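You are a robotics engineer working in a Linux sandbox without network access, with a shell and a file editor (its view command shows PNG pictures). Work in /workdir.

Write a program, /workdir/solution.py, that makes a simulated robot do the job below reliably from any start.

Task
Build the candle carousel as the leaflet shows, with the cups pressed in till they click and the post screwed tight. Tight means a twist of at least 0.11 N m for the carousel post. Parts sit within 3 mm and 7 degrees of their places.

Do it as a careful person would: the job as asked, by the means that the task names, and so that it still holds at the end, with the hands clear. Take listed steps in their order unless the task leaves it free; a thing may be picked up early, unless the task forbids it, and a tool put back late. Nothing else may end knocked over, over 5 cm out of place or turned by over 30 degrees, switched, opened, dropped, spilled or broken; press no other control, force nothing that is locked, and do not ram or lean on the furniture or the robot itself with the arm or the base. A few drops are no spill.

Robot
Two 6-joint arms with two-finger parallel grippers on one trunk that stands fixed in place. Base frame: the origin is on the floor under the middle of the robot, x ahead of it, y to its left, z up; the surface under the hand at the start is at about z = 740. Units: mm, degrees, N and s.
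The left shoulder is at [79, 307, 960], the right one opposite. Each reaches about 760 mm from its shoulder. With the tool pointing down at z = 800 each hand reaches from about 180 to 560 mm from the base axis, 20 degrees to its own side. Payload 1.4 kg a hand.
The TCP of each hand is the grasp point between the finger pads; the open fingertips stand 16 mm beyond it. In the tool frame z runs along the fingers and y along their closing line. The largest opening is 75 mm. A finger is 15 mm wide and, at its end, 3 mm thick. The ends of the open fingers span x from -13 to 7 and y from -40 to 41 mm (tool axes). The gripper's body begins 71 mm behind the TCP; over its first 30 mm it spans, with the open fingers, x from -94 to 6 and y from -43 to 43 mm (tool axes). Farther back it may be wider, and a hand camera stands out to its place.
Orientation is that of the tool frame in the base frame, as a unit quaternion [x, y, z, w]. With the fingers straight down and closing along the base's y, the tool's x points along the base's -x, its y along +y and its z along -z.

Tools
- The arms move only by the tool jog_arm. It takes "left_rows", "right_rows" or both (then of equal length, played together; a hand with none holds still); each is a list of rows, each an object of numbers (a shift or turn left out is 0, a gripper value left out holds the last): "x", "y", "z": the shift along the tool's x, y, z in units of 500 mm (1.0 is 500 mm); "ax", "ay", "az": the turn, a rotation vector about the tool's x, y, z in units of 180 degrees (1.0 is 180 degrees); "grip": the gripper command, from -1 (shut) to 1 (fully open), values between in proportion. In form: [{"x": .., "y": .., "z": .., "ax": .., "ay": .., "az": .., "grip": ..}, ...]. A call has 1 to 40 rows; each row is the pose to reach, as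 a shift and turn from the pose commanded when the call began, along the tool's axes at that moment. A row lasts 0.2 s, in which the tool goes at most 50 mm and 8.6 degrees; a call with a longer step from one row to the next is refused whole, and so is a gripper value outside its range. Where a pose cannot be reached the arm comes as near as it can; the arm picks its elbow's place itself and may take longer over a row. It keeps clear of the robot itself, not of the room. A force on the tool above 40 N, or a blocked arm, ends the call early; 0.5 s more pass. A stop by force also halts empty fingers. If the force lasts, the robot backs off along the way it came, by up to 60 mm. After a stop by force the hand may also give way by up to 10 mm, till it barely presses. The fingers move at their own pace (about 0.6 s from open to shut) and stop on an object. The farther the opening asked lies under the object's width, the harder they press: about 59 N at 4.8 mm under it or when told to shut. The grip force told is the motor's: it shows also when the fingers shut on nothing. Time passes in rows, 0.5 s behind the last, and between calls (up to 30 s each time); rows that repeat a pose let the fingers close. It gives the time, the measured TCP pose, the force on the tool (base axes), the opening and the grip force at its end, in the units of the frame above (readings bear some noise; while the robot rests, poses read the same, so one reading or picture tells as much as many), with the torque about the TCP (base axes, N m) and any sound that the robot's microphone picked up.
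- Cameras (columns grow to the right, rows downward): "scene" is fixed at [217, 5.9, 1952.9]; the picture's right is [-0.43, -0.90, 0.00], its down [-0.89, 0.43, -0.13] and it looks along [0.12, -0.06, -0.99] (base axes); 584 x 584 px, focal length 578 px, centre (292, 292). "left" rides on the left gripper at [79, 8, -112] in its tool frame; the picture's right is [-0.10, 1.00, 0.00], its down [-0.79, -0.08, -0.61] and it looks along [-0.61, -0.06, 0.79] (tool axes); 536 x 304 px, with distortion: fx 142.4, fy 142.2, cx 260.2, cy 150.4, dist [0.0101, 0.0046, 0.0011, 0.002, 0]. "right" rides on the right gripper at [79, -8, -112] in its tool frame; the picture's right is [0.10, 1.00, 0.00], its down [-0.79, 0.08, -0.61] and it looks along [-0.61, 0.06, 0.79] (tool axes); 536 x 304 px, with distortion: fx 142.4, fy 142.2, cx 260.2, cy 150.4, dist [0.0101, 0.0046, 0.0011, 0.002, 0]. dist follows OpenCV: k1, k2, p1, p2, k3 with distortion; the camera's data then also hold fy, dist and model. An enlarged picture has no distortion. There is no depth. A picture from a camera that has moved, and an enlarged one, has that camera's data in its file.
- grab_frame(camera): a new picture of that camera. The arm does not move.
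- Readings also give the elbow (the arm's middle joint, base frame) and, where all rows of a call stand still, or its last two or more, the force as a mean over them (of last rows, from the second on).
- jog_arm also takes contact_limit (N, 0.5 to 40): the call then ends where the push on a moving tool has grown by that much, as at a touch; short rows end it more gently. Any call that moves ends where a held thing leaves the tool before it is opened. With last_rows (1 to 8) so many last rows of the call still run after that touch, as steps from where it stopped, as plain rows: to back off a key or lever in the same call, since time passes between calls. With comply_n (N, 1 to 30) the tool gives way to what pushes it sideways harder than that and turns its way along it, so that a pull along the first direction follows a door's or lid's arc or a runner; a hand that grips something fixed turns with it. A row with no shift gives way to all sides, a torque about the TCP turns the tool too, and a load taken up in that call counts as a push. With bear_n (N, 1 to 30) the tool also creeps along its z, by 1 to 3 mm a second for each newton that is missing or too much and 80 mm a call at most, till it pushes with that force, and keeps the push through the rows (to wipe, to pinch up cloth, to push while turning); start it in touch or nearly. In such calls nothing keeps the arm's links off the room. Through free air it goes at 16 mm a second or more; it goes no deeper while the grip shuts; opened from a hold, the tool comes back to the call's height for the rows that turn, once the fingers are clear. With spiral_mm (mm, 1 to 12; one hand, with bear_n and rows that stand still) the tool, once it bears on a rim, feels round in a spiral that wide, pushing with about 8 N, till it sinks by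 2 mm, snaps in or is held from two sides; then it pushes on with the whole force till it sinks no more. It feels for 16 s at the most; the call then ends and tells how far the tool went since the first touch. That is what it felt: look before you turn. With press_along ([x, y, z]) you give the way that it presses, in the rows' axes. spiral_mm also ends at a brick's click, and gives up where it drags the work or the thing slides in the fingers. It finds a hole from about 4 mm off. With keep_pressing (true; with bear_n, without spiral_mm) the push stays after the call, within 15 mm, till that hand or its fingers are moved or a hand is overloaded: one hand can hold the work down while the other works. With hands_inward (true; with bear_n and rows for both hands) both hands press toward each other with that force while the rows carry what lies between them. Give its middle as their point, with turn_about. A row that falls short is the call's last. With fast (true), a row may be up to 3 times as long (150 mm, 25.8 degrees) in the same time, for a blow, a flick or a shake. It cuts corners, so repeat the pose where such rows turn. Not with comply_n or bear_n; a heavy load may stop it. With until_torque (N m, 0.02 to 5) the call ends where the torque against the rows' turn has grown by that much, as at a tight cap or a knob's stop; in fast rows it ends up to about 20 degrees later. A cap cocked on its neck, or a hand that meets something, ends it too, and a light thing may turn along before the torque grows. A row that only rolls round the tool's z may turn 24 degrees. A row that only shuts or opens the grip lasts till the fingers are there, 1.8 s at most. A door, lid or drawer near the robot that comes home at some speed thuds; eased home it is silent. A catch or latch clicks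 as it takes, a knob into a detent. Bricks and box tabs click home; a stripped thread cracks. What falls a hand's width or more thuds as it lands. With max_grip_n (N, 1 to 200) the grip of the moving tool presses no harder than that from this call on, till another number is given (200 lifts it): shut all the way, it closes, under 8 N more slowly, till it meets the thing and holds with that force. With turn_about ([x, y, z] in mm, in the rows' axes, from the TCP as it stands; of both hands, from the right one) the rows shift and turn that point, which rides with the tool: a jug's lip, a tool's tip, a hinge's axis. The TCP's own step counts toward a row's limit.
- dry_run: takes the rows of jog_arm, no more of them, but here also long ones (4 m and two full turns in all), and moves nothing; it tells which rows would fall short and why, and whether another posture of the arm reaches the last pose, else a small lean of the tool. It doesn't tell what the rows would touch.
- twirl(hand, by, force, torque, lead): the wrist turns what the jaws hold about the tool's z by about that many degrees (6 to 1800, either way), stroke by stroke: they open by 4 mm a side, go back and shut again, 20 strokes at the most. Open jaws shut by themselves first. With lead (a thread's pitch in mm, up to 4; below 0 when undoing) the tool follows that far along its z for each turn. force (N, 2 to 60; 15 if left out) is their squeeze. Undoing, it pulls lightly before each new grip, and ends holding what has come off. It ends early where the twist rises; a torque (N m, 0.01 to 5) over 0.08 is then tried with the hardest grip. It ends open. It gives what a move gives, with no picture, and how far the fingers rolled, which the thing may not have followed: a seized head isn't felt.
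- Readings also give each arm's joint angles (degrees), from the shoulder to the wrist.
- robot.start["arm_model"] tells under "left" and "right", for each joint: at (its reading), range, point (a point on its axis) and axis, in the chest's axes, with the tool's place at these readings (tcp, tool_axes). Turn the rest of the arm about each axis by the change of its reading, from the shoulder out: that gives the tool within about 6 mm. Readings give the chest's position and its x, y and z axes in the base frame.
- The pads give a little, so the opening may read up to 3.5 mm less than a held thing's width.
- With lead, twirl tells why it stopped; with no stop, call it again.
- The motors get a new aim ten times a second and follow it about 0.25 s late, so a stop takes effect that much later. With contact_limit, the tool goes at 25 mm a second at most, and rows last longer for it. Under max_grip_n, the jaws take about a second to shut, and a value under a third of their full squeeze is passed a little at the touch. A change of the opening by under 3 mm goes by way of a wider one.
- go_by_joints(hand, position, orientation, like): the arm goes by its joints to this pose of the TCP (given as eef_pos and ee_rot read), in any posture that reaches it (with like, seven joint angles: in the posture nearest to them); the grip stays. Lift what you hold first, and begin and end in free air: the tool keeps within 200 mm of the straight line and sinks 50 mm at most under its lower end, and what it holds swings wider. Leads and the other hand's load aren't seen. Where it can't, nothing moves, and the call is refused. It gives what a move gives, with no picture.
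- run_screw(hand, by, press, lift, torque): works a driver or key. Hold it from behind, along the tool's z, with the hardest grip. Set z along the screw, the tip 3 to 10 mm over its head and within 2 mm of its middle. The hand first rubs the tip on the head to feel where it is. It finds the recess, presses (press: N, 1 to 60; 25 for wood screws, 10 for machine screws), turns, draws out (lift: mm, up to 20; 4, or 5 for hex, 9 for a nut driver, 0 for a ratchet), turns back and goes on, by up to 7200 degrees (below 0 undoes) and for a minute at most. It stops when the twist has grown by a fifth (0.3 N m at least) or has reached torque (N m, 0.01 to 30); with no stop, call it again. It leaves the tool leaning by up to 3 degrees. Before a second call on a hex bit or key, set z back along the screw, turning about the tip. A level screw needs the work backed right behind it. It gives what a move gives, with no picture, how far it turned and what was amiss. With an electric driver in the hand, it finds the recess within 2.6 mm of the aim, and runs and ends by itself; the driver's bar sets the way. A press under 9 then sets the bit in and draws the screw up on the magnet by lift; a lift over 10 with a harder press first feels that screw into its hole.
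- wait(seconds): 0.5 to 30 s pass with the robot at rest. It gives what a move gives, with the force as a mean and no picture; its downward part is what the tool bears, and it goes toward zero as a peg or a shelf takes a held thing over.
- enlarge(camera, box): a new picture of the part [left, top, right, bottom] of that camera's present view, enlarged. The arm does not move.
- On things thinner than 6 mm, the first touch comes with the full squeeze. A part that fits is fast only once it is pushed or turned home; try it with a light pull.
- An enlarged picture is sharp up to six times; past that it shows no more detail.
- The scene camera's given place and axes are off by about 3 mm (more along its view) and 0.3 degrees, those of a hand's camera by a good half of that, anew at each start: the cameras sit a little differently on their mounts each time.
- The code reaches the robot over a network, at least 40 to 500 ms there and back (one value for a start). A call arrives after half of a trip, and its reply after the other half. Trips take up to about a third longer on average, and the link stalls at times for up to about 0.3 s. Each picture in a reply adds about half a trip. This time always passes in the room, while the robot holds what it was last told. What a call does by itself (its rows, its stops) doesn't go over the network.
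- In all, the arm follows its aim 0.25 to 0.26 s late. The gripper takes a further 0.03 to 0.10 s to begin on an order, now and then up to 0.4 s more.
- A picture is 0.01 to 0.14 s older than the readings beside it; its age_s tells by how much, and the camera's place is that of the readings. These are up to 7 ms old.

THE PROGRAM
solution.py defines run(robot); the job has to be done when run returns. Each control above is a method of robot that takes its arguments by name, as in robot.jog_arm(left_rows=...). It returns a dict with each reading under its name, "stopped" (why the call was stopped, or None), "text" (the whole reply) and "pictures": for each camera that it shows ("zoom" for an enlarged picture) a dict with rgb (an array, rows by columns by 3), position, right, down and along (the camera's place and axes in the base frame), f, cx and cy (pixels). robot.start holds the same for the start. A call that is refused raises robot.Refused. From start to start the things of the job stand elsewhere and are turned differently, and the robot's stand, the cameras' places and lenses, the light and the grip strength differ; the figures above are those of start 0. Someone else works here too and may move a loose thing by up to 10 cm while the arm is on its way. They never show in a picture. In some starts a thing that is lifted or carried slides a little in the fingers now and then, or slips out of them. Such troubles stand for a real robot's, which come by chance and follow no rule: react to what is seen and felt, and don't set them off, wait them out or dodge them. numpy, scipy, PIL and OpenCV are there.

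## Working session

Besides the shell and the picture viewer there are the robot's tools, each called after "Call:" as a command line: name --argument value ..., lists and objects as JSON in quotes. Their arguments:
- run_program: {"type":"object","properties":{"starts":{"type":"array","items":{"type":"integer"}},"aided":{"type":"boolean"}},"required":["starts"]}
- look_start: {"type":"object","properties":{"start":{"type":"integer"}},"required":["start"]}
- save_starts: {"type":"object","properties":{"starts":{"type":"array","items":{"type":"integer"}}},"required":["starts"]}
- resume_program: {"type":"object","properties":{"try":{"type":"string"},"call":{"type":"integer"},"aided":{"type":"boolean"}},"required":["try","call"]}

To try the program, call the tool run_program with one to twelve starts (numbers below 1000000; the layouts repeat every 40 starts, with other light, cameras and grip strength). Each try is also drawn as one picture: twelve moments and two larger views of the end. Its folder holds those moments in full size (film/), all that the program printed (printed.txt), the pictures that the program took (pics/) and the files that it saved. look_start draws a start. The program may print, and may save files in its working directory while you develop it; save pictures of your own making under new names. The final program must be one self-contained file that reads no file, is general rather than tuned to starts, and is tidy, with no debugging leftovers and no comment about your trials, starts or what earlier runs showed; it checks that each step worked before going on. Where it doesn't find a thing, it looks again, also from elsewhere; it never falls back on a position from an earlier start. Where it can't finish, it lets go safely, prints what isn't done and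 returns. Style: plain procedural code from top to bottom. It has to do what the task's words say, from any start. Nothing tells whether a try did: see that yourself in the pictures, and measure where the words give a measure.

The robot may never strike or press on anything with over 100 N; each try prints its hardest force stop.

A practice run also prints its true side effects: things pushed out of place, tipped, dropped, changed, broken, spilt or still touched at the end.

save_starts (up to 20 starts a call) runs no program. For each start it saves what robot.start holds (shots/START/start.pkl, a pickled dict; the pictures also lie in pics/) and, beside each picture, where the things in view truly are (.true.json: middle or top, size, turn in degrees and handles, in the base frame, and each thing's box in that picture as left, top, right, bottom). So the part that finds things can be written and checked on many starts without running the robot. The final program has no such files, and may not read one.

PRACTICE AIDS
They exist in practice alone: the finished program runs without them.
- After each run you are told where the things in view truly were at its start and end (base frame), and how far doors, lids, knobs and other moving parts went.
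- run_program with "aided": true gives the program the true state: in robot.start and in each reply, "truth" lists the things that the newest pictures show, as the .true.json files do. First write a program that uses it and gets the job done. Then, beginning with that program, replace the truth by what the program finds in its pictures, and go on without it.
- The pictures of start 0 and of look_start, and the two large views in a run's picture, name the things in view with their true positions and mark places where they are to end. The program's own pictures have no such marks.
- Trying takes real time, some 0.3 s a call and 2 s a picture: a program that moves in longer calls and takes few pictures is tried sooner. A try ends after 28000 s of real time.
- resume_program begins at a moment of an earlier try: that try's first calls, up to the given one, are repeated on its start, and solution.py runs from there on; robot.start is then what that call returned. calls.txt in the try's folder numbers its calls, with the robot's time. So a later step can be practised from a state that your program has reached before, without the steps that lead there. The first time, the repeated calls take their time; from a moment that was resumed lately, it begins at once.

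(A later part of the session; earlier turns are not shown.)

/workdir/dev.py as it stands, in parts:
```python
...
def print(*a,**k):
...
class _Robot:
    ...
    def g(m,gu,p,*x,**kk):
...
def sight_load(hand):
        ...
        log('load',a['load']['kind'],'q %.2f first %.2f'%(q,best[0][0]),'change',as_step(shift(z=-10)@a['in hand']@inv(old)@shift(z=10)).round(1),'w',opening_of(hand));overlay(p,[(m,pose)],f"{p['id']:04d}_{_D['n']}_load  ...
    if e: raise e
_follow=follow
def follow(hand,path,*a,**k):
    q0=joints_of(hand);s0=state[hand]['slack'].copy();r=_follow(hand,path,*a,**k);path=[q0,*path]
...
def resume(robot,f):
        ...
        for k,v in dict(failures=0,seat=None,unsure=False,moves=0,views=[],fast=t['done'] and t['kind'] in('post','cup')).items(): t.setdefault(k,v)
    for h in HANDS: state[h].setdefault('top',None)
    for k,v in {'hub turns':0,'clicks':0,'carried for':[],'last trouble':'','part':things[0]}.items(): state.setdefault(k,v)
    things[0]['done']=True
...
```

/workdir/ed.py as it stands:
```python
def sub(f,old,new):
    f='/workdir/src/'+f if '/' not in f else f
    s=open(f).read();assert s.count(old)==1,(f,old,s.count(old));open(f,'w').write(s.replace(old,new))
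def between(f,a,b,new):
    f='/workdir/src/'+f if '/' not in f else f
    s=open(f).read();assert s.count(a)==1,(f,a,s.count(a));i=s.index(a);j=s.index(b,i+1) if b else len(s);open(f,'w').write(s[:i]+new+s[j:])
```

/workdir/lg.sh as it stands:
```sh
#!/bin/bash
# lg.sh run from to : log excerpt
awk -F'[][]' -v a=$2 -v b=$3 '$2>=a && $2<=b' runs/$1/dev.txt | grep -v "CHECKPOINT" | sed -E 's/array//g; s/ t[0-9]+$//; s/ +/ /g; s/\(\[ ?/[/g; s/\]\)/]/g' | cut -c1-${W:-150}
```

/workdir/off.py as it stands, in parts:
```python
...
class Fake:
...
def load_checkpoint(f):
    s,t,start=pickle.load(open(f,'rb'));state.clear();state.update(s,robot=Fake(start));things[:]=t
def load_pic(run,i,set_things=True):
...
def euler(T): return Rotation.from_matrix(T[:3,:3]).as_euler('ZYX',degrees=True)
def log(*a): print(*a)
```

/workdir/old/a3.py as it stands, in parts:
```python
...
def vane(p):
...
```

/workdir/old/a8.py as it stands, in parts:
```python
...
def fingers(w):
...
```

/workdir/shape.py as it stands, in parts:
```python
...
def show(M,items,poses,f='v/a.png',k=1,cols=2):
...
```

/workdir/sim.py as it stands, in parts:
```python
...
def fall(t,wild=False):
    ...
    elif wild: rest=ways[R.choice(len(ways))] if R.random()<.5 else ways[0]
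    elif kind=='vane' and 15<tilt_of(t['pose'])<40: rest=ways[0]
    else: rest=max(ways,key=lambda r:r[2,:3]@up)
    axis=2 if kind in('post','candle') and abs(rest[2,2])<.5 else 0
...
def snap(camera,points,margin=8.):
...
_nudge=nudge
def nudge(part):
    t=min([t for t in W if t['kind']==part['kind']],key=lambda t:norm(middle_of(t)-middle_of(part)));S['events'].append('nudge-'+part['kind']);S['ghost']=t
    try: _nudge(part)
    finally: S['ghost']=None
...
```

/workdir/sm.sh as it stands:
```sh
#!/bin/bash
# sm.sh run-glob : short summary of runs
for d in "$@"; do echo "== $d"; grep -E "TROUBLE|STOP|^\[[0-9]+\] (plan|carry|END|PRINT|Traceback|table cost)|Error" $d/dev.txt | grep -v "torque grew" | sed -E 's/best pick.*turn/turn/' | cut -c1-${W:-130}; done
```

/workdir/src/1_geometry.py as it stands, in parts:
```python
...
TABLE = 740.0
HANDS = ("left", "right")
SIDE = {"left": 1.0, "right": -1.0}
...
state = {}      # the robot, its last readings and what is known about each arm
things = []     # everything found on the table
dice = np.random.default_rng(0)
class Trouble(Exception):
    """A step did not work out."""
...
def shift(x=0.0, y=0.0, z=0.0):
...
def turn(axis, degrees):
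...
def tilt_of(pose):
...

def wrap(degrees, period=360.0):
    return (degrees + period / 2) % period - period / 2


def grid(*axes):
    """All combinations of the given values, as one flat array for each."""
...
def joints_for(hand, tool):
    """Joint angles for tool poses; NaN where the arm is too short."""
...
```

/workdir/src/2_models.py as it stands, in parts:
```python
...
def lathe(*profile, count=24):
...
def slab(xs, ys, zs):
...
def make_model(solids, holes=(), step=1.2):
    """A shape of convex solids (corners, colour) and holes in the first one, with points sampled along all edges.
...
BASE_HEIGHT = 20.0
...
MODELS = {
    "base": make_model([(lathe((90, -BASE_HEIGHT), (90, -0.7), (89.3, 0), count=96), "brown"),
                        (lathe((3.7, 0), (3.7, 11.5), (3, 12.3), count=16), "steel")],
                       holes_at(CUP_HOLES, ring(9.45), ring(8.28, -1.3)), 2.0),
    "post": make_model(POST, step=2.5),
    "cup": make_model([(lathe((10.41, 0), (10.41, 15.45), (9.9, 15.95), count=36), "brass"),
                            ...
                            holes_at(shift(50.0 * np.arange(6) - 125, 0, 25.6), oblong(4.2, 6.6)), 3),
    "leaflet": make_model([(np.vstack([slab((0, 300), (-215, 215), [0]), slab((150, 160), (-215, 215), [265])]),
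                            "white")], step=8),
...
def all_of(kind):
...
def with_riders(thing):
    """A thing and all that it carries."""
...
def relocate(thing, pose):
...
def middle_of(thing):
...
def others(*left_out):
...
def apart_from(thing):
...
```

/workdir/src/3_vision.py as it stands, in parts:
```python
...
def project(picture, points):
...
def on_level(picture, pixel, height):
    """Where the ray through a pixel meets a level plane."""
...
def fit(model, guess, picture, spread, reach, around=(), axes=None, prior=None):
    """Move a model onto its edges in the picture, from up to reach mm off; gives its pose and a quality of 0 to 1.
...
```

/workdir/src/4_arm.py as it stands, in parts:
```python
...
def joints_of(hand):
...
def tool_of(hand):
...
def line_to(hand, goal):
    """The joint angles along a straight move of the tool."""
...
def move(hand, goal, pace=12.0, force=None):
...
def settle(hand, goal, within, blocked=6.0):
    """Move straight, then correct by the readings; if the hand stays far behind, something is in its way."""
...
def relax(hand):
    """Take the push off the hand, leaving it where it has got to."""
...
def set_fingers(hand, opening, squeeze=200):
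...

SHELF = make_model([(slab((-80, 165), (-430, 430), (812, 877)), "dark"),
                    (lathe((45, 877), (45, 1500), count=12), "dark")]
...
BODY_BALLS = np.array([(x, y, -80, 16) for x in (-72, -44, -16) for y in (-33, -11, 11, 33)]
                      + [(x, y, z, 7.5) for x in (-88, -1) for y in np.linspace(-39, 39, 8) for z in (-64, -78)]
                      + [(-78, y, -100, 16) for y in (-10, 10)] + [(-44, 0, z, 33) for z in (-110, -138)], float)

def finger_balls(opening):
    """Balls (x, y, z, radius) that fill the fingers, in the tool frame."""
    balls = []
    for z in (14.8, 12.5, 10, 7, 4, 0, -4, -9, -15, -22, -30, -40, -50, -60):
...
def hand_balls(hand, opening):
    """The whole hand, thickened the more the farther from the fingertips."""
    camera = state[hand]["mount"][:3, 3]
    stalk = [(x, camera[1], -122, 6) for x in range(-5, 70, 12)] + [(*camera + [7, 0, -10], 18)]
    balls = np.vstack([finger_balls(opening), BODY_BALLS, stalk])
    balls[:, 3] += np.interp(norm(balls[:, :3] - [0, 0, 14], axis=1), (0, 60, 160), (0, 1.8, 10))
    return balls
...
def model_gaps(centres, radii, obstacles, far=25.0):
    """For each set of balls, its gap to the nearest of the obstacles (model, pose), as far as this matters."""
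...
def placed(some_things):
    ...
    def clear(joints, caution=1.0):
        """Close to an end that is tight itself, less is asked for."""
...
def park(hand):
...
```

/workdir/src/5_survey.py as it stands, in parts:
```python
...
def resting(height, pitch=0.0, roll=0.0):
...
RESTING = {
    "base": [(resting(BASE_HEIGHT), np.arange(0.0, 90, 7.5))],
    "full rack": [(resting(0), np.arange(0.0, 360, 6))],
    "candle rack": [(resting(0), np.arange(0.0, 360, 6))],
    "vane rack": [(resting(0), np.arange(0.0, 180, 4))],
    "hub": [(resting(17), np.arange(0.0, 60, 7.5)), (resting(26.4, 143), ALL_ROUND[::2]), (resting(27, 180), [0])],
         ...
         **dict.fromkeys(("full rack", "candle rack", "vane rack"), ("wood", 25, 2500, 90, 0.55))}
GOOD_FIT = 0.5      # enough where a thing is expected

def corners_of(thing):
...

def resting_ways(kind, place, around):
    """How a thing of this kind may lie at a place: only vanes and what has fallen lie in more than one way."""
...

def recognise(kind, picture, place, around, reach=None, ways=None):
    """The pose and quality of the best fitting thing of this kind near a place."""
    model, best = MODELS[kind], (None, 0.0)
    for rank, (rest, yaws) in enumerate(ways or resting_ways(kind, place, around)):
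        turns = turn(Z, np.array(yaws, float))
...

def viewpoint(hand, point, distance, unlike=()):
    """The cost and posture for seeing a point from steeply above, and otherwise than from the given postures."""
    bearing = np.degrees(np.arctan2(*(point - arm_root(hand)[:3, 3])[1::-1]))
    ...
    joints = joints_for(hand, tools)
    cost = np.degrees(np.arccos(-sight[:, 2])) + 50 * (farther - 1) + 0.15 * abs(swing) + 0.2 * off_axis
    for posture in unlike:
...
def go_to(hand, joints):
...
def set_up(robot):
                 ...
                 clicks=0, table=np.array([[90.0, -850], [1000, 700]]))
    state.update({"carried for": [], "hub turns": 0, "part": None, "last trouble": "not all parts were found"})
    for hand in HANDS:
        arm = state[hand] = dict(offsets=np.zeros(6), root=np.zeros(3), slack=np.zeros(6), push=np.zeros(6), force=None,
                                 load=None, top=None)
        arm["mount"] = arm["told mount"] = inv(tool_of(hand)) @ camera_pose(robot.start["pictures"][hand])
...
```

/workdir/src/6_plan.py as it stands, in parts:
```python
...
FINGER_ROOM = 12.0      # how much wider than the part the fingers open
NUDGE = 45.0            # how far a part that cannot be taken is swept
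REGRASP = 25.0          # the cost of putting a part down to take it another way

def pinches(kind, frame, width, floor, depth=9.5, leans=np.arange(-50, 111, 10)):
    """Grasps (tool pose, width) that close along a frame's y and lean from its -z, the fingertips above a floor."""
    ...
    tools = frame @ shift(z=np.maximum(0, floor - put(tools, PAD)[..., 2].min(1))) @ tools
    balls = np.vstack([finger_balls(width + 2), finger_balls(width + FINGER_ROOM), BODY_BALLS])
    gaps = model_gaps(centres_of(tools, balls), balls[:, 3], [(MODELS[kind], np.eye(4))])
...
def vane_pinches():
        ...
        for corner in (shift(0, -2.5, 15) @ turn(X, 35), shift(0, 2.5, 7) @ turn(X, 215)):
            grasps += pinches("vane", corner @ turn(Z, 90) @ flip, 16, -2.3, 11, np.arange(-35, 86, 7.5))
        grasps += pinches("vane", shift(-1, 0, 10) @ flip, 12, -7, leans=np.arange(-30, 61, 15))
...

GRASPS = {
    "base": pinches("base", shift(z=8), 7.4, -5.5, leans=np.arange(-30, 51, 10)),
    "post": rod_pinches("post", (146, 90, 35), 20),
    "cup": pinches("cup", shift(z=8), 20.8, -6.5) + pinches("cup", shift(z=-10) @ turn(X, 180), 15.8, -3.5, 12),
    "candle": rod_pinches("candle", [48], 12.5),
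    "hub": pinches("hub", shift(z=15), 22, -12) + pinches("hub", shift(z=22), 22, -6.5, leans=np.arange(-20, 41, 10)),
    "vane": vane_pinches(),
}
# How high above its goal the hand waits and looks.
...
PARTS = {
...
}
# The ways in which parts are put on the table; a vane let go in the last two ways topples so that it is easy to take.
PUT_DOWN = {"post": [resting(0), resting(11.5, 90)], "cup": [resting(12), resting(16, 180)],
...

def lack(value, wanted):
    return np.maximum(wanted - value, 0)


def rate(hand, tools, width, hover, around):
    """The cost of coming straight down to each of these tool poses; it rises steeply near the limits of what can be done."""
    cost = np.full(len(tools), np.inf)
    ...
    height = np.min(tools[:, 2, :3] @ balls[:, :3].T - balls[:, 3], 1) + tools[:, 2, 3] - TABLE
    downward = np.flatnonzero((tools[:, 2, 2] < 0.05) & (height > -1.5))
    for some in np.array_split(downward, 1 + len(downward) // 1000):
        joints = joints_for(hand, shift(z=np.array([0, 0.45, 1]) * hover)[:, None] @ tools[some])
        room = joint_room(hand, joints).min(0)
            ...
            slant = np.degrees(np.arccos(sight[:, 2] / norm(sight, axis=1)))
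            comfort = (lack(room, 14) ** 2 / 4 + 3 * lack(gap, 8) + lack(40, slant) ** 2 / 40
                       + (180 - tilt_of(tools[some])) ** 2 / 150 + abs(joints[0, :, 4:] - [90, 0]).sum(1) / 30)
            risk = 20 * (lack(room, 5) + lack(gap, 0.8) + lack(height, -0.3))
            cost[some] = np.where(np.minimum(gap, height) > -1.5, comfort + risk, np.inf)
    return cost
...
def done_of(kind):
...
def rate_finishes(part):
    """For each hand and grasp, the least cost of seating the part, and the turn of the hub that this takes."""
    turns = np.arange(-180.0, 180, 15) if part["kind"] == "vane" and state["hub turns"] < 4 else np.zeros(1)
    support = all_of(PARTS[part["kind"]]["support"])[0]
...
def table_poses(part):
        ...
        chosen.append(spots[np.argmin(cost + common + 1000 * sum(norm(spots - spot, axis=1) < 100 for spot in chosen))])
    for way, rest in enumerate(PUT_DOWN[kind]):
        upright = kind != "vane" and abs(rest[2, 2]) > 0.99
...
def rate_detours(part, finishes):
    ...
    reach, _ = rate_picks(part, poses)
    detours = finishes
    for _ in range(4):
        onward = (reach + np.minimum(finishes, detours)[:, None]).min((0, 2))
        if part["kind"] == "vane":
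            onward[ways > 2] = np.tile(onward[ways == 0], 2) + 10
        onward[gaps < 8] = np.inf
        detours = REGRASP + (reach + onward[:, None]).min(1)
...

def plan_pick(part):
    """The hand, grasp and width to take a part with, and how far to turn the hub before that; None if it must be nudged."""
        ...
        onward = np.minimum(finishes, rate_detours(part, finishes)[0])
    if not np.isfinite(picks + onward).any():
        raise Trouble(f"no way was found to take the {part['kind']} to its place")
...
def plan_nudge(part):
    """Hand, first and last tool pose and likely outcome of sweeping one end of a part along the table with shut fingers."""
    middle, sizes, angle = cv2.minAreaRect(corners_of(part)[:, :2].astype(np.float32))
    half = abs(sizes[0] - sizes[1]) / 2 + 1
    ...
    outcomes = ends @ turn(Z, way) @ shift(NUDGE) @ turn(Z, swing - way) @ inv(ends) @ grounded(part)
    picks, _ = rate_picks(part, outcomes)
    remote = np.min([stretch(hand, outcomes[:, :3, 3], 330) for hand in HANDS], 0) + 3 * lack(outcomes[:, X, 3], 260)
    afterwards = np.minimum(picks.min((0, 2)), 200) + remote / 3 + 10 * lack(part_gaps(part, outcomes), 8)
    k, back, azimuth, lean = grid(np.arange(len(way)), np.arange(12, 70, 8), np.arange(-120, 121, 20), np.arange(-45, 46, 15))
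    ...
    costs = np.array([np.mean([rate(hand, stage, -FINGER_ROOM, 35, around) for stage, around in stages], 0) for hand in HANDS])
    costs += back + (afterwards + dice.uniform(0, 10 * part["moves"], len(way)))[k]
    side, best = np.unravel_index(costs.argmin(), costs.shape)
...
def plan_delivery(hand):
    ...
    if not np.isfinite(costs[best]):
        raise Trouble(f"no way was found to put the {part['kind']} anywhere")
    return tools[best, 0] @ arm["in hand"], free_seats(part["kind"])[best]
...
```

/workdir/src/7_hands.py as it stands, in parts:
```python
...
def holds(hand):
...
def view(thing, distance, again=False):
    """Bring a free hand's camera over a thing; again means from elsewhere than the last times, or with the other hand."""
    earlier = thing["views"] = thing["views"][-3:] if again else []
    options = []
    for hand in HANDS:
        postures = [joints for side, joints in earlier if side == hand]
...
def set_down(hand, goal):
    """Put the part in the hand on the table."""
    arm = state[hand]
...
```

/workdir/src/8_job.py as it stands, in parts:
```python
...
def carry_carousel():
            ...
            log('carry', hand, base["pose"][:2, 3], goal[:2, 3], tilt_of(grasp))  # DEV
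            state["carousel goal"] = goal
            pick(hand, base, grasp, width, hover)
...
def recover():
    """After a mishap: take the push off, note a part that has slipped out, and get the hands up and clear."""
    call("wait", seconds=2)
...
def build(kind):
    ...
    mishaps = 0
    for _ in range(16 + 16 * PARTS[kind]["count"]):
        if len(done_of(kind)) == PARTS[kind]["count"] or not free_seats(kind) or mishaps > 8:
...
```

```bash
cd /workdir && cat > /tmp/ed1.py <<'E'
exec(open('/workdir/ed.py').read())
# geometry
sub('1_geometry.py','''def wrap(degrees''','''def raised(tools, height):
    """Tool poses this far back on their way down, which is as steep as the gap between the fingers allows."""
    closing = tools[..., :3, Y]
    way = np.eye(3)[Z] - closing * closing[..., Z:]
    return shift(*np.moveaxis(way * height / (norm(way, axis=-1, keepdims=True) + 1e-9), -1, 0)) @ tools


def wrap(degrees''')
# models
sub('2_models.py','''    "leaflet": make_model(''','''    "carousel": make_model([(lathe((90, -BASE_HEIGHT), (82, 85)), "brown"), (lathe((106, 164), (106, 208)), "white")],
                           step=30),
    "leaflet": make_model(''')
# arm
sub('4_arm.py','slab((-80, 165), (-430, 430)','slab((-80, 172), (-430, 430)')
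sub('4_arm.py','''

def finger_balls(opening):''','''CAMERA_BALLS = np.array([(x, 0, -122, 6) for x in range(-5, 70, 12)] + [(86, 0, -122, 11)], float)


def finger_balls(opening):''')
between('4_arm.py','''    camera = state[hand]["mount"][:3, 3]
    stalk''','''    balls[:, 3] += np.interp(norm''','''    balls = np.vstack([finger_balls(opening), BODY_BALLS, CAMERA_BALLS + [0, 8 * SIDE[hand], 0, 0]])
''')
# survey
between('5_survey.py','def resting_ways','def recognise','''def resting_ways(kind, picture, place, around, reach):
    """How a thing that shows near a place may lie: only vanes and what has fallen lie in more than one way."""
    if kind not in state["fallen"]:
        return RESTING[kind] if kind == "vane" else RESTING[kind][:1]
    levels = [TABLE]
    for thing in around:
        if thing["kind"] in TOPS:
            level = thing["pose"][2, 3] + TOPS[thing["kind"]]
            spot = on_level(picture, project(picture, [place])[0], level)
            levels += [level] if model_gaps(spot[None, :, None], np.zeros(1), placed([thing]), reach)[0] < reach else []
    return [(shift(z=level - TABLE) @ rest, yaws) for level in levels for rest, yaws in RESTING[kind]]


''')
sub('5_survey.py','ways or resting_ways(kind, place, around))','ways or resting_ways(kind, picture, place, around, 20))')
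sub('5_survey.py','''GOOD_FIT = 0.5 ''','''TOPS = {"base": 0, "hub": 0, "vane rack": 25.6, "candle rack": 27.6}     # what a part may have fallen onto
GOOD_FIT = 0.5 ''')
sub('5_survey.py','''def viewpoint(hand, point, distance, unlike=()):
    """The cost and posture for seeing a point from steeply above, and otherwise than from the given postures."""''',
'''def viewpoint(hand, point, distance, unlike=(), slant=0.0):
    """The cost and posture for seeing a point from above at this slant, and otherwise than from the given postures."""''')
sub('5_survey.py','cost = np.degrees(np.arccos(-sight[:, 2])) + 50','cost = abs(np.degrees(np.arccos(-sight[:, 2])) - slant) + 50')
sub('5_survey.py','load=None, top=None)','load=None, top=None, barred=[])')
sub('5_survey.py','"part": None,','"step": None, "part": None,')
# plan
sub('6_plan.py','''finger_balls(width + FINGER_ROOM), BODY_BALLS])''','''finger_balls(width + FINGER_ROOM), BODY_BALLS,
                       CAMERA_BALLS + [0, 0, 0, 18]])''')
sub('6_plan.py','np.arange(-35, 86, 7.5)','np.arange(-50, 86, 7.5)')
sub('6_plan.py','''    "cup": pinches("cup", shift(z=8), 20.8, -6.5) + pinches("cup", shift(z=-10) @ turn(X, 180), 15.8, -3.5, 12),
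''','''    "cup": pinches("cup", shift(z=8), 20.8, -6.5) + pinches("cup", shift(z=12), 20.8, -6.5, leans=np.arange(42, 58, 3))
    + pinches("cup", shift(z=-10) @ turn(X, 180), 15.8, -3.5, 12),
''')
sub('6_plan.py','''leans=np.arange(-20, 41, 10)),
''','''leans=np.arange(-20, 41, 10))
    + [grasp for flip in (90, -90) for grasp in pinches("hub", shift(38, 0, -8.5) @ turn(Y, 90) @ turn(Z, flip), 17, -6)],
''')
between('6_plan.py','# The ways in which parts are put on the table;','\n\ndef lack','''# The ways in which parts are put on the table, and ways from which they topple into the first of these when let go.
PUT_DOWN = {"post": [resting(0), resting(11.5, 90)], "cup": [rest for rest, _ in RESTING["cup"]],
            "candle": [resting(0), resting(6.5, 90)], "hub": [resting(17)],
            "vane": [RESTING["vane"][0][0], RESTING["vane"][2][0]]}
TOPPLING = {"hub": [resting(41.3, 40)], "vane": [resting(12, 0, -25), resting(14.4, -8, -115), resting(16.1, -8, -125)]}
''')
sub('6_plan.py','''joints = joints_for(hand, shift(z=np.array([0, 0.45, 1]) * hover)[:, None] @ tools[some])''',
 '''joints = joints_for(hand, np.array([raised(tools[some], share * hover) for share in (0, 0.45, 1)]))''')
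sub('6_plan.py','"""The cost of coming straight down to each','"""The cost of coming down to each')
sub('6_plan.py','''lack(40, slant) ** 2 / 40
''','''lack(40, slant) ** 2 / 40 + 80 * tools[some, Z, Y] ** 2
''')
sub('6_plan.py','''            cost[some] = np.where(''','''            risk += sum(40 * (norm(joints - posture, axis=2).min(0) < 10) for posture in state[hand]["barred"])
            cost[some] = np.where(''')
sub('6_plan.py','''    for way, rest in enumerate(PUT_DOWN[kind]):''','''    for way, rest in enumerate(PUT_DOWN[kind] + TOPPLING.get(kind, [])):''')
sub('6_plan.py','''        if part["kind"] == "vane":
            onward[ways > 2] = np.tile(onward[ways == 0], 2) + 10
''','''        onward[toppling] = np.resize(onward[ways == 0], toppling.sum()) + 10
''')
sub('6_plan.py','''    detours = finishes
''','''    detours, toppling = finishes, ways >= len(PUT_DOWN[part["kind"]])
''')
between('6_plan.py','def plan_pick(part):','''    if not np.isfinite(picks + onward)''','''def pick_cost(part, around):
    """The least cost of taking a part as it lies among these things."""
    return min(rate_grasps(hand, part["kind"], GRASPS[part["kind"]], [grounded(part)], around)[0].min() for hand in HANDS)


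def hemmed_in():
    """A vane that could hardly be taken any more once the carousel stands finished, if there is one."""
    finished = dict(kind="carousel", pose=all_of("base")[0]["pose"])
    near = [vane for vane in all_of("vane") if vane["moves"] + vane["failures"] < 2
            and norm((middle_of(vane) - finished["pose"][:3, 3])[:2]) < 300]
    return next((vane for vane in near if pick_cost(vane, others(vane) + [finished]) > HARD), None)


def in_the_way(part):
    """A loose part that is better moved before this one is taken, if there is one."""
    cost = pick_cost(part, others(part))
    near = [thing for thing in others(part) if thing["kind"] in PARTS and not thing["done"]
            and thing["moves"] + thing["failures"] < 2 and norm(middle_of(thing) - middle_of(part)) < 250]
    least = pick_cost(part, others(part, *near)) if cost > HARD else cost
    if not least < cost - 30:
        return None
    for thing in list(near):
        rest = [other for other in near if other is not thing]
        near = rest if pick_cost(part, others(part, *rest)) < least + 10 else near
    return min(near, key=lambda thing: pick_cost(thing, others(thing)))


def plan_pick(part):
    """The hand, grasp and width to take a part with, and how far to turn the hub before that."""
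    grasps, pose = GRASPS[part["kind"]], grounded(part)
    picks, tools = rate_picks(part, [pose])
    picks = picks[:, 0] + dice.uniform(0, min(4 * part["failures"] + part["moves"] ** 2, 20), picks[:, 0].shape)
    finishes, turns = rate_finishes(part) if part["kind"] == state["step"] else np.zeros((2, *picks.shape))
    onward = finishes
    if np.min(picks + finishes) > picks.min() + REGRASP + 15:
        onward = np.minimum(finishes, rate_detours(part, finishes)[0])
''')
sub('6_plan.py','''REGRASP = 25.0 ''','''HARD = 90.0             # the cost above which a part is hard to take
REGRASP = 25.0 ''')
sub('6_plan.py','''    """Hand, first and last tool pose and likely outcome of sweeping one end of a part along the table with shut fingers."""
''','''    """Hand, first and last tool pose and likely outcome of sweeping one end of a part along the table; None if needless."""
    as_it_lies = pick_cost(part, others(part))
    if part["on"] or corners_of(part)[:, 2].min() > TABLE + 6 or as_it_lies < HARD + 40 * part["moves"]:
        return None
''')
sub('6_plan.py','''    picks, _ = rate_picks(part, outcomes)
''','''    picks = np.minimum(next(rate_picks(part, outcomes)).min((0, 2)), 200)
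''')
sub('6_plan.py','afterwards = np.minimum(picks.min((0, 2)), 200) + remote','afterwards = picks + remote')
between('6_plan.py','''    costs += back + (afterwards''','''    log('nudge\'''','''    total = costs + back + (afterwards + dice.uniform(0, 10 * part["moves"], len(way)))[k]
    side, best = np.unravel_index(total.argmin(), total.shape)
    if not costs[side, best] + picks[k[best]] < as_it_lies:
        return None
''')
sub('6_plan.py',"picks.min((0, 2))[k[best]], end","picks[k[best]], end")
sub('6_plan.py','''def plan_delivery(hand):''','''def plan_set_aside(hand):
    """A pose on the table for the part in the hand, if possible lying the usual way."""
    poses, ways, gaps = table_poses(state[hand]["load"])
    return plan_put_down(hand, poses, 50 * lack(gaps, 8) + 30 * (ways > 0))[1]


def plan_delivery(hand):''')
sub('6_plan.py','''    costs, tools = rate_seats(hand, part, [(inv''','''    if part["kind"] != state["step"] or not free_seats(part["kind"]):
        return plan_set_aside(hand), None
    costs, tools = rate_seats(hand, part, [(inv''')
sub('6_plan.py','''        raise Trouble(f"no way was found to put the {part['kind']} anywhere")
''','''        return plan_set_aside(hand), None
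''')
sub('6_plan.py','dice.uniform(0, 6 * part["failures"], len(costs))','dice.uniform(0, min(4 * part["failures"], 20), len(costs))')
# hands
sub('7_hands.py','''    if quality > GOOD_FIT:
        if thing["done"]:''','''    shows = quality > GOOD_FIT - 0.06 * (thing["kind"] == "hub")
    if shows:
        if thing["done"]:''')
sub('7_hands.py','''        relocate(thing, pose)
    return quality > GOOD_FIT


def sight(''','''        relocate(thing, pose)
    return shows


def sight(''')
between('7_hands.py','def sight_load(hand):','def view(','''def sight_load(hand):
    """Find how the part sits between the fingers, where it may have slid or turned; tells whether it shows."""
    arm = state[hand]
    part = arm["load"]
    if not holds(hand):
        raise Trouble(f"the {part['kind']} has slipped from the fingers")
    relocate(part, load_pose(hand))
    picture = snap(hand, corners_of(part), 12)
    pads = picture["tool"] @ shift(z=10)
    results = []
    for slides, pitches in (((0, -5, 5), (0, -10, 10)), ((-9, -3, 3, 9), np.arange(-60, 61, 15))):
        for x, z, pitch in zip(*grid(slides, slides, pitches)):
            guess = pads @ shift(x, 0, z) @ turn(Y, pitch) @ shift(z=-10) @ arm["in hand"]
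            pose, quality = fit(MODELS[part["kind"]], guess, picture, (2, 0.6, 2, 1, 3, 1.5), 3, with_riders(part)[1:], pads)
            results.append((quality - 0.03 * bool(results), pose))
        quality, pose = max(results, key=lambda result: result[0])
        if quality > 0.7:
            break
    if quality > GOOD_FIT:
        arm["in hand"] = inv(picture["tool"]) @ pose
        relocate(part, pose)
    arm["misses"] += quality <= GOOD_FIT
    return quality > GOOD_FIT


''')
sub('7_hands.py','''    """Bring a free hand's camera over a thing; again means from elsewhere than the last times, or with the other hand."""
''','''    """Bring a free hand's camera over a thing; again means from elsewhere than the last times, or with the other hand.

    From straight above, a cup that has fallen would look the same both ways up.
    """
    slant = 42.0 if thing["kind"] == "cup" and "cup" in state["fallen"] else 0.0
''')
sub('7_hands.py','viewpoint(hand, middle_of(thing), distance, postures)','viewpoint(hand, middle_of(thing), distance, postures, slant)')
sub('7_hands.py','resting_ways(kind, middle_of(thing), apart_from(thing)) if','resting_ways(kind, picture, middle_of(thing), apart_from(thing), reach) if')
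sub('7_hands.py','kind, shown = part["kind"], False','kind, seen_amiss = part["kind"], 0')
between('7_hands.py','''            if quality > GOOD_FIT and norm(error[:3, 3]) < 3.2''','''        come_loose(part)
    elif''','''            sits = norm(error[:2, 3]) < 5 and abs(error[2, 3]) < PARTS[kind]["within"] and tilt_of(error) < 10
            if quality > GOOD_FIT and sits:
                return
            seen_amiss += quality > 0.8
    if seen_amiss > 1:
''')
sub('7_hands.py','joints_for(hand, shift(z=hover) @ part["pose"] @ grasp))','joints_for(hand, raised(part["pose"] @ grasp, hover)))')
sub('7_hands.py','settle(hand, shift(z=hover - 4) @ part["pose"] @ grasp, 3, 25)','settle(hand, raised(part["pose"] @ grasp, hover - 4), 3, 25)')
sub('7_hands.py','settle(hand, shift(z=14) @ part["pose"] @ grasp, 3)','settle(hand, raised(part["pose"] @ grasp, 14), 3)')
sub('7_hands.py','"""Go straight up to the height','"""Go back up to the height')
sub('7_hands.py','line_to(hand, shift(z=max(0.0, top - tool_of(hand)[2, 3])) @ tool_of(hand))','line_to(hand, raised(tool_of(hand), max(0.0, top - tool_of(hand)[2, 3])))')
sub('7_hands.py','''    go_to(hand, joints_for(hand, shift(z=arm["hover"]) @ goal @ inv(arm["in hand"])))
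    arm["top"] = tool_of(hand)[2, 3]
    sight_load(hand)
''','''    go_to(hand, joints_for(hand, raised(goal @ inv(arm["in hand"]), arm["hover"])))
    arm["top"] = tool_of(hand)[2, 3]
''')
between('7_hands.py','''    """Put the part in the hand on the table."""''','''    relocate(part, shift(*(load_pose(hand) - goal)''','''    """Put the part in the hand on the table, by feel if it does not show."""
    arm = state[hand]
    part = arm["load"]
    bring_over(hand, goal)
    sight_load(hand)
    settle(hand, raised(goal @ inv(arm["in hand"]), 8), 2.5, 12 + 5 * arm["misses"])
    move(hand, goal @ inv(arm["in hand"]), 3.0, 1.5)
''')
between('7_hands.py','def nudge(part):','''    part["moves"] += 1
    set_fingers(hand, 0, 10)''','''def nudge(part, hand, start, end, outcome):
    """With shut fingers, sweep a part that cannot be taken as it lies a little way along the table."""
''')
sub('7_hands.py','go_to(hand, joints_for(hand, shift(z=35) @ start))','go_to(hand, joints_for(hand, raised(start, 35)))')
sub('7_hands.py','''    bring_over(hand, goal)
    line_up(''','''    bring_over(hand, goal)
    sight_load(hand)
    line_up(''')
sub('7_hands.py','''        sight_load(hand)
        line_up(hand, support, aside''','''        if not sight_load(hand):
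            raise Trouble(f"the {kind} does not show between the fingers")
        line_up(hand, support, aside''')
# job
between('8_job.py','''    if not state["hub turns"] and not any''','''    if degrees:''','''    part = (None if done_of("hub") else hemmed_in()) or part
    part = state["part"] = in_the_way(part) or part
    if not state["hub turns"] and not any(part is thing for thing in inspected):
        inspect(part)
    if sweep := plan_nudge(part):
        return nudge(part, *sweep)
    hand, grasp, width, degrees = plan_pick(part)
''')
sub('8_job.py','pick(hand, part, grasp, width, HOVER[kind])','pick(hand, part, grasp, width, HOVER[part["kind"]])')
sub('8_job.py','''"""After a mishap: take the push off, note a part that has slipped out, and get the hands up and clear."""''',
'''"""After a mishap: take the push off, note where it happened and what has slipped out, and get the hands clear."""''')
sub('8_job.py','''        relax(hand)
        if part and not holds''','''        relax(hand)
        if arm["top"] is not None:
            arm["barred"].append(joints_of(hand))
        if part and not holds''')
sub('8_job.py','''    mishaps = 0
''','''    state["step"], mishaps = kind, 0
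''')
sub('8_job.py','''        mishaps *= len(done_of(kind)) <= before
''','''        if len(done_of(kind)) > before:
            mishaps = 0
            for hand in HANDS:
                state[hand]["barred"].clear()
''')
between('8_job.py','''    if part and part["kind"] == "base":''','''    park(hand)


def run''','''    if part:
        set_down(hand, state["carousel goal"] if part["kind"] == "base" else plan_set_aside(hand))
''')
sub('8_job.py','range(16 + 16 * PARTS[kind]["count"])','range(30 + 16 * PARTS[kind]["count"])')
E
python /tmp/ed1.py && ./build.sh dev && python - <<'E'
exec(open('/workdir/off.py').read())
print({k:len(v) for k,v in GRASPS.items()})
print([(round(180-tilt_of(g)),round(g[2,3]),w) for g,w in GRASPS['post']])
print([(round(180-tilt_of(g)),round(g[2,3]),w) for g,w in GRASPS['hub']])
print([(round(180-tilt_of(g)),round(g[2,3]),w) for g,w in GRASPS['cup']])
print([(round(180-tilt_of(g)),round(g[2,3]),w) for g,w in GRASPS['candle']])
E
```

```text
2201 solution.py
{'base': 9, 'post': 42, 'cup': 35, 'candle': 27, 'hub': 57, 'vane': 109}
[(50, 153, 20), (40, 154, 20), (30, 155, 20), (20, 155, 20), (10, 156, 20), (0, 156, 20), (10, 155, 20), (20, 155, 20), (30, 154, 20), (40, 153, 20), (50, 151, 20), (60, 150, 20), (70, 148, 20), (80, 147, 20), (90, 145, 20), (100, 143, 20), (110, 142, 20), (90, 147, 20), (75, 149, 20), (60, 152, 20), (45, 153, 20), (30, 155, 20), (30, 154, 20), (45, 152, 20), (60, 150, 20), (75, 147, 20), (90, 145, 20), (90, 91, 20), (75, 93, 20), (60, 96, 20), (45, 97, 20), (30, 99, 20), (45, 96, 20), (60, 94, 20), (75, 91, 20), (90, 89, 20), (90, 36, 20), (75, 38, 20), (60, 41, 20), (60, 39, 20), (75, 36, 20), (90, 34, 20)]
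[(50, 22, 22), (40, 23, 22), (30, 24, 22), (20, 24, 22), (10, 25, 22), (0, 24, 22), (10, 24, 22), (20, 24, 22), (30, 23, 22), (40, 22, 22), (50, 20, 22), (60, 19, 22), (70, 17, 22), (80, 16, 22), (90, 14, 22), (100, 12, 22), (20, 33, 22), (10, 32, 22), (0, 32, 22), (10, 32, 22), (20, 32, 22), (30, 32, 22), (40, 31, 22), (90, -8, 17), (90, -8, 17), (90, -8, 17), (90, -8, 17), (90, -8, 17), (90, -8, 17), (90, -8, 17), (90, -8, 17), (90, -8, 17), (90, -8, 17), (90, -8, 17), (90, -8, 17), (90, -8, 17), (90, -8, 17), (90, -8, 17), (90, -8, 17), (90, -8, 17), (90, -8, 17), (90, -8, 17), (90, -8, 17), (90, -8, 17), (90, -8, 17), (90, -8, 17), (90, -8, 17), (90, -8, 17), (90, -8, 17), (90, -8, 17), (90, -8, 17), (90, -8, 17), (90, -8, 17), (90, -8, 17), (90, -8, 17), (90, -8, 17), (90, -8, 17)]
[(50, 17, 20.8), (40, 18, 20.8), (30, 18, 20.8), (20, 19, 20.8), (10, 18, 20.8), (0, 18, 20.8), (10, 18, 20.8), (20, 18, 20.8), (30, 18, 20.8), (40, 17, 20.8), (50, 15, 20.8), (60, 14, 20.8), (70, 12, 20.8), (80, 10, 20.8), (90, 8, 20.8), (100, 10, 20.8), (110, 12, 20.8), (42, 21, 20.8), (45, 20, 20.8), (48, 20, 20.8), (51, 19, 20.8), (54, 19, 20.8), (57, 18, 20.8), (130, -22, 15.8), (150, -23, 15.8), (160, -24, 15.8), (170, -23, 15.8), (180, -22, 15.8), (170, -23, 15.8), (160, -23, 15.8), (150, -23, 15.8), (100, -15, 15.8), (90, -13, 15.8), (80, -15, 15.8), (70, -17, 15.8)]
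[(50, 55, 12.5), (40, 56, 12.5), (30, 57, 12.5), (20, 57, 12.5), (10, 58, 12.5), (0, 58, 12.5), (10, 57, 12.5), (20, 57, 12.5), (30, 56, 12.5), (40, 55, 12.5), (50, 53, 12.5), (60, 52, 12.5), (70, 50, 12.5), (80, 49, 12.5), (90, 47, 12.5), (100, 45, 12.5), (110, 44, 12.5), (90, 49, 12.5), (75, 51, 12.5), (60, 54, 12.5), (45, 55, 12.5), (30, 57, 12.5), (30, 56, 12.5), (45, 54, 12.5), (60, 52, 12.5), (75, 49, 12.5), (90, 47, 12.5)]
```

```bash
cd /workdir && cat > /tmp/ed2.py <<'E'
exec(open('/workdir/ed.py').read())
sub('6_plan.py','''    + [grasp for flip in (90, -90) for grasp in pinches("hub", shift(38, 0, -8.5) @ turn(Y, 90) @ turn(Z, flip), 17, -6)],
''','''    + [grasp for frame in RIM for grasp in pinches("hub", frame, 17, -6, leans=np.arange(-30, 46, 15))],
''')
sub('6_plan.py','''GRASPS = {
''','''RIM = shift(38, 0, -8.5) @ turn(Y, 90) @ turn(Z, np.array([90.0, -90]))      # where a hub on its back is taken
GRASPS = {
''')
sub('6_plan.py','(tools[:, 2, 2] < 0.05) & (height > -1.5)','(tools[:, Z, Z] < 0.05) & (abs(tools[:, Z, Y]) < 0.85) & (height > -1.5)')
sub('6_plan.py','''    return plan_put_down(hand, poses, 50 * lack(gaps, 8) + 30 * (ways > 0))[1]
''','''    cost, pose = plan_put_down(hand, poses, 50 * lack(gaps, 8) + 30 * (ways > 0))
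    if not np.isfinite(cost):
        raise Trouble(f"no way was found to put the {state[hand]['load']['kind']} anywhere")
    return pose
''')
sub('/workdir/dev.py',"for h in HANDS: state[h].setdefault('top',None)","for h in HANDS: state[h].setdefault('top',None);state[h].setdefault('barred',[])")
sub('/workdir/dev.py',"{'hub turns':0,","{'step':None,'hub turns':0,")
sub('/workdir/dev.py',"    if e: raise e\n","    if e: raise e\n    return r\n")
sub('/workdir/off.py',"state.update(s,robot=Fake(start));things[:]=t","state.update(s,robot=Fake(start));things[:]=t;[state[h].setdefault('barred',[]) for h in HANDS];state.setdefault('step',None)")
sub('/workdir/sim.py',"    elif kind=='vane' and 15<tilt_of(t['pose'])<40: rest=ways[0]\n","    elif kind=='vane' and -142<np.degrees(np.arctan2(up[1],up[2]))<20 or kind=='hub' and tilt_of(t['pose'])<80: rest=ways[0]\n    elif kind!='vane': rest=min(ways,key=lambda r:abs(tilt_of(r)-tilt_of(t['pose'])))\n")
sub('/workdir/sim.py',"def nudge(part):","def nudge(part,*a):")
sub('/workdir/sim.py',"try: _nudge(part)","try: _nudge(part,*a)")
E
python /tmp/ed2.py; ls runs/034_start14/cp* runs/034_start4/cp* runs/034_start15/cp* runs/034_start8/cp* | xargs -n1 basename | tr '\n' ' '; for s in 14 4 8; do ./sm.sh runs/034_start$s | grep -m3 -B2 TROUBLE; done
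```

```text
cp104.pkl cp138.pkl cp263.pkl cp296.pkl cp329.pkl cp364.pkl cp367.pkl cp370.pkl cp373.pkl cp376.pkl cp379.pkl cp382.pkl cp385.pkl cp388.pkl cp391.pkl cp63.pkl cp85.pkl cp87.pkl cp1006.pkl cp1029.pkl cp1052.pkl cp1071.pkl cp1097.pkl cp1116.pkl cp1135.pkl cp1156.pkl cp1176.pkl cp1199.pkl cp1220.pkl cp1240.pkl cp125.pkl cp1260.pkl cp1281.pkl cp1302.pkl cp1322.pkl cp1343.pkl cp1365.pkl cp1385.pkl cp1409.pkl cp1430.pkl cp1449.pkl cp1470.pkl cp1490.pkl cp1510.pkl cp1531.pkl cp1552.pkl cp1572.pkl cp1593.pkl cp1614.pkl cp1629.pkl cp1633.pkl cp1637.pkl cp1641.pkl cp1645.pkl cp1649.pkl cp1653.pkl cp1657.pkl cp322.pkl cp354.pkl cp383.pkl cp416.pkl cp427.pkl cp456.pkl cp483.pkl cp523.pkl cp555.pkl cp583.pkl cp622.pkl cp63.pkl cp659.pkl cp675.pkl cp708.pkl cp729.pkl cp746.pkl cp777.pkl cp799.pkl cp817.pkl cp847.pkl cp869.pkl cp887.pkl cp90.pkl cp907.pkl cp92.pkl cp924.pkl cp938.pkl cp962.pkl cp977.pkl cp1011.pkl cp1026.pkl cp1043.pkl cp1058.pkl cp153.pkl cp280.pkl cp317.pkl cp347.pkl cp384.pkl cp421.pkl cp457.pkl cp486.pkl cp526.pkl cp559.pkl cp596.pkl cp610.pkl cp625.pkl cp63.pkl cp655.pkl cp700.pkl cp727.pkl cp748.pkl cp764.pkl cp778.pkl cp805.pkl cp821.pkl cp855.pkl cp875.pkl cp88.pkl cp892.pkl cp90.pkl cp919.pkl cp936.pkl cp951.pkl cp966.pkl cp981.pkl cp996.pkl cp1013.pkl cp1034.pkl cp1065.pkl cp131.pkl cp345.pkl cp383.pkl cp414.pkl cp442.pkl cp480.pkl cp503.pkl cp505.pkl cp541.pkl cp572.pkl cp601.pkl cp63.pkl cp631.pkl cp669.pkl cp691.pkl cp722.pkl cp741.pkl cp751.pkl cp766.pkl cp788.pkl cp805.pkl cp830.pkl cp851.pkl cp868.pkl cp892.pkl cp904.pkl cp923.pkl cp94.pkl cp941.pkl cp968.pkl cp97.pkl cp986.pkl [65] carry left [417.98  27.13] [380.  20.] 180.0
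[95] plan post left 31 pick 8 onward 10 finish 10 turn 0.0 tilts 23 30
[101] TROUBLE the post is not where it was seen 
--
[298] plan cup left 5 pick 0 onward 4 finish 4 turn 0.0 tilts 0 0
[331] plan cup left 6 pick 1 onward 5 finish 5 turn 0.0 tilts 10 10
[366] TROUBLE a cup lies where it cannot be taken 
[369] TROUBLE a cup lies where it cannot be taken 
[562] plan hub right 7 pick 10 onward 7 finish 7 turn 0.0 tilts 20 20
[598] plan vane left 91 pick 22 onward 95 finish inf turn 0 tilts 11 77
[607] TROUBLE something is in the way of the left hand 
[613] plan vane left 91 pick 24 onward 95 finish inf turn 0 tilts 11 77
[622] TROUBLE something is in the way of the left hand 
--
[892] plan vane right 52 pick 10 onward 42 finish 42 turn 0.0 tilts 21 55
[921] plan vane left 91 pick 27 onward 121 finish inf turn 0 tilts 10 77
[933] TROUBLE something is in the way of the left hand 
[725] plan vane right 87 pick 21 onward 32 finish 32 turn 120.0 tilts 38 15
[741] plan vane right 87 pick 21 onward 20 finish 20 turn 0.0 tilts 38 15
[748] TROUBLE the vane is not where it was seen 
[753] plan vane right 87 pick 25 onward 20 finish 20 turn 0.0 tilts 38 15
[763] TROUBLE the fingers missed the vane 
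--
[894] plan vane right 41 pick 2 onward 84 finish inf turn 0 tilts 4 77
[903] STOP jog_arm stopped in row 6 (right hand): the held thing left the tool; the commanded pose is now the measured one
[903] TROUBLE the right arm was stopped: stopped in row 6 (right hand): the held thing left the tool; the commanded pose is now th
```

```bash
cd /workdir && cat > /tmp/t4.py <<'E'
exec(open('/workdir/off.py').read())
def show(f,kind,xy):
    load_checkpoint(f);state['step']=kind;t=time.process_time()
    part=min(all_of(kind),key=lambda p:norm(middle_of(p)[:2]-xy));print('==',f,middle_of(part),euler(part['pose']).round(),'moves',part['moves'],'fail',part['failures'],'cost %.0f'%pick_cost(part,others(part)),'alone %.0f'%pick_cost(part,[]))
    part['failures']=part['moves']=0
    b=in_the_way(part);print('blocker',b and (b['kind'],middle_of(b)))
    print('nudge',bool(plan_nudge(part)))
    try: plan_pick(part)
    except Trouble as e: print(e)
    print('t %.1f'%(time.process_time()-t));return part
show('runs/034_start14/cp364.pkl','cup',(700,500))
print([ (t['kind'],middle_of(t).round()) for t in things])
show('runs/034_start4/cp583.pkl','vane',(203,-10))
load_checkpoint('runs/034_start4/cp92.pkl');h=hemmed_in();print('hemmed',h and middle_of(h),all_of('base')[0]['pose'][:2,3])
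show('runs/034_start15/cp981.pkl','vane',(249,-558))
show('runs/034_start15/cp996.pkl','vane',(249,-558))
E
python /tmp/t4.py; W=150 ./lg.sh 034_start4 596 625
```

```text
== runs/034_start14/cp364.pkl [726.29 256.35 758.21] [ 0. -1. -0.] moves 0 fail 0 cost 77 alone 61
blocker None
nudge False
plan cup left 19 pick 77 onward 45 finish 57 best pick 77 best finish 5 turn 0 tilts 49 48
t 7.5
[('base', array([383.,  22., 757.])), ('leaflet', array([848., -15., 872.])), ('candle rack', array([557., 282., 751.])), ('vane rack', array([ 530., -329.,  751.])), ('hub', array([ 370., -229.,  759.])), ('cup', array([412.,  77., 769.])), ('cup', array([355., -33., 769.])), ('cup', array([439.,  -7., 769.])), ('cup', array([726., 256., 758.])), ('vane', array([ 483., -469.,  746.])), ('vane', array([ 390., -428.,  747.])), ('vane', array([ 416., -326.,  749.])), ('vane', array([ 614., -226.,  748.])), ('vane', array([ 639., -436.,  741.])), ('vane', array([625., -81., 746.])), ('post', array([383.,  22., 858.])), ('candle', array([568., 371., 783.])), ('candle', array([563., 331., 783.])), ('candle', array([558., 291., 782.])), ('candle', array([553., 252., 782.]))]
[596] see hub q 0.79 at [382.7 -41.4 940. ] [138.7 -0.2 -0.1] d [ 1. 0.5 -2.1] rot 0.4
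[598] recognise vane pic 598 [198. -8. 751.] q 0.96 ([197.6, -7.9, 751. ], [107., -5., -75.])
[598] plan vane left 91 pick 22 onward 95 finish inf best pick 22 best finish 20 turn 0 tilts 11 77
[600] route 120 5
[601] TEXT jog_arm left hand out of reach, approached as far as the arm can: row 28 (row 28: the arm would meet the robot's body; short by 9.0 mm and 
[602] see vane q 0.96 at [209.2 -36.4 747.8] [106.8 -3.8 -75. ] d [-2.7 0.3 0.9] rot 1.2
[603] TEXT jog_arm left hand out of reach, approached as far as the arm can: row 1 (row 1: the arm would meet the robot's body; short by 3.0 mm and 1.
[604] TEXT jog_arm left hand out of reach, approached as far as the arm can: row 1 (row 1: the arm would meet the robot's body; short by 5.0 mm and 1.
[605] TEXT jog_arm left hand out of reach, approached as far as the arm can: row 1 (row 1: the arm would meet the robot's body; short by 5.0 mm and 1.
[606] TEXT jog_arm left hand out of reach, approached as far as the arm can: row 1 (row 1: the arm would meet the robot's body; short by 10.0 mm and 1
[607] TROUBLE something is in the way of the left hand 
[613] recognise vane pic 613 [195. -7. 751.] q 0.96 ([197.5, -7.6, 751. ], [107., -5., -75.])
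[613] plan vane left 91 pick 24 onward 95 finish inf best pick 24 best finish 20 turn 0 tilts 11 77
[616] TEXT jog_arm left hand out of reach, approached as far as the arm can: row 21 (row 21: the arm would meet the robot's body; short by 12.0 mm and
[617] see vane q 0.98 at [209.5 -36. 747.9] [106.8 -4. -75.1] d [-2.3 0.4 0.9] rot 0.9
[618] TEXT jog_arm left hand out of reach, approached as far as the arm can: row 1 (row 1: the arm would meet the robot's body; short by 7.0 mm and 1.
[619] TEXT jog_arm left hand out of reach, approached as far as the arm can: row 1 (row 1: the arm would meet the robot's body; short by 6.0 mm and 1.
[620] TEXT jog_arm left hand out of reach, approached as far as the arm can: row 1 (row 1: the arm would meet the robot's body; short by 7.0 mm and 1.
[621] TEXT jog_arm left hand out of reach, approached as far as the arm can: row 1 (row 1: the arm would meet the robot's body; short by 7.0 mm and 0.
[622] TROUBLE something is in the way of the left hand Traceback (most recent call last):
  File "/tmp/t4.py", line 13, in <module>
    show('runs/034_start4/cp583.pkl','vane',(203,-10))
    ~~~~^^^^^^^^^^^^^^^^^^^^^^^^^^^^^^^^^^^^^^^^^^^^^^
  File "/tmp/t4.py", line 3, in show
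    load_checkpoint(f);state['step']=kind;t=time.process_time()
    ~~~~~~~~~~~~~~~^^^
  File "<string>", line 13, in load_checkpoint
FileNotFoundError: [Errno 2] No such file or directory: 'runs/034_start4/cp583.pkl'
```

```bash
cd /workdir && ls runs/034_start4/cp* | xargs -n1 basename | sort -V | tr '\n' ' ' | cut -c1-400; echo; ls runs/034_start15/cp* | xargs -n1 basename | sort -V | tr '\n' ' '; sed -i '/^show(.runs\/034_start14/,$d' /tmp/t4.py; cat >> /tmp/t4.py <<'E'
show('runs/034_start4/cp596.pkl','vane',(203,-10))
for c in (90,153,559):
    load_checkpoint(f'runs/034_start4/cp{c}.pkl');h=hemmed_in();print('hemmed',h and middle_of(h),all_of('base')[0]['pose'][:2,3])
show('runs/034_start15/cp1006.pkl','vane',(249,-558))
E
python /tmp/t4.py
```

```text
cp63.pkl cp88.pkl cp90.pkl cp153.pkl cp280.pkl cp317.pkl cp347.pkl cp384.pkl cp421.pkl cp457.pkl cp486.pkl cp526.pkl cp559.pkl cp596.pkl cp610.pkl cp625.pkl cp655.pkl cp700.pkl cp727.pkl cp748.pkl cp764.pkl cp778.pkl cp805.pkl cp821.pkl cp855.pkl cp875.pkl cp892.pkl cp919.pkl cp936.pkl cp951.pkl cp966.pkl cp981.pkl cp996.pkl cp1011.pkl cp1026.pkl cp1043.pkl cp1058.pkl 

cp63.pkl cp90.pkl cp92.pkl cp125.pkl cp322.pkl cp354.pkl cp383.pkl cp416.pkl cp427.pkl cp456.pkl cp483.pkl cp523.pkl cp555.pkl cp583.pkl cp622.pkl cp659.pkl cp675.pkl cp708.pkl cp729.pkl cp746.pkl cp777.pkl cp799.pkl cp817.pkl cp847.pkl cp869.pkl cp887.pkl cp907.pkl cp924.pkl cp938.pkl cp962.pkl cp977.pkl cp1006.pkl cp1029.pkl cp1052.pkl cp1071.pkl cp1097.pkl cp1116.pkl cp1135.pkl cp1156.pkl cp1176.pkl cp1199.pkl cp1220.pkl cp1240.pkl cp1260.pkl cp1281.pkl cp1302.pkl cp1322.pkl cp1343.pkl cp1365.pkl cp1385.pkl cp1409.pkl cp1430.pkl cp1449.pkl cp1470.pkl cp1490.pkl cp1510.pkl cp1531.pkl cp1552.pkl cp1572.pkl cp1593.pkl cp1614.pkl cp1629.pkl cp1633.pkl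 cp1637.pkl cp1641.pkl cp1645.pkl cp1649.pkl cp1653.pkl cp1657.pkl == runs/034_start4/cp596.pkl [198.1   -7.93 751.2 ] [107.  -5. -75.] moves 0 fail 0 cost 20 alone 20
blocker None
nudge False
plan vane right 54 pick 20 onward 80 finish inf best pick 20 best finish 20 turn 0 tilts 11 85
t 8.0
hemmed [198.1   -7.93 751.2 ] [378.1  -41.95]
hemmed [198.1   -7.93 751.2 ] [379.45 -40.57]
hemmed [198.1   -7.93 751.2 ] [380.56 -40.76]
== runs/034_start15/cp1006.pkl [ 282.65 -122.09  943.55] [-105.    5.   -0.] moves 2 fail 0 cost 11 alone 3
blocker None
nudge False
plan vane right 3 pick 11 onward 34 finish 34 best pick 11 best finish 21 turn 105.0 tilts 9 8
t 0.7
```

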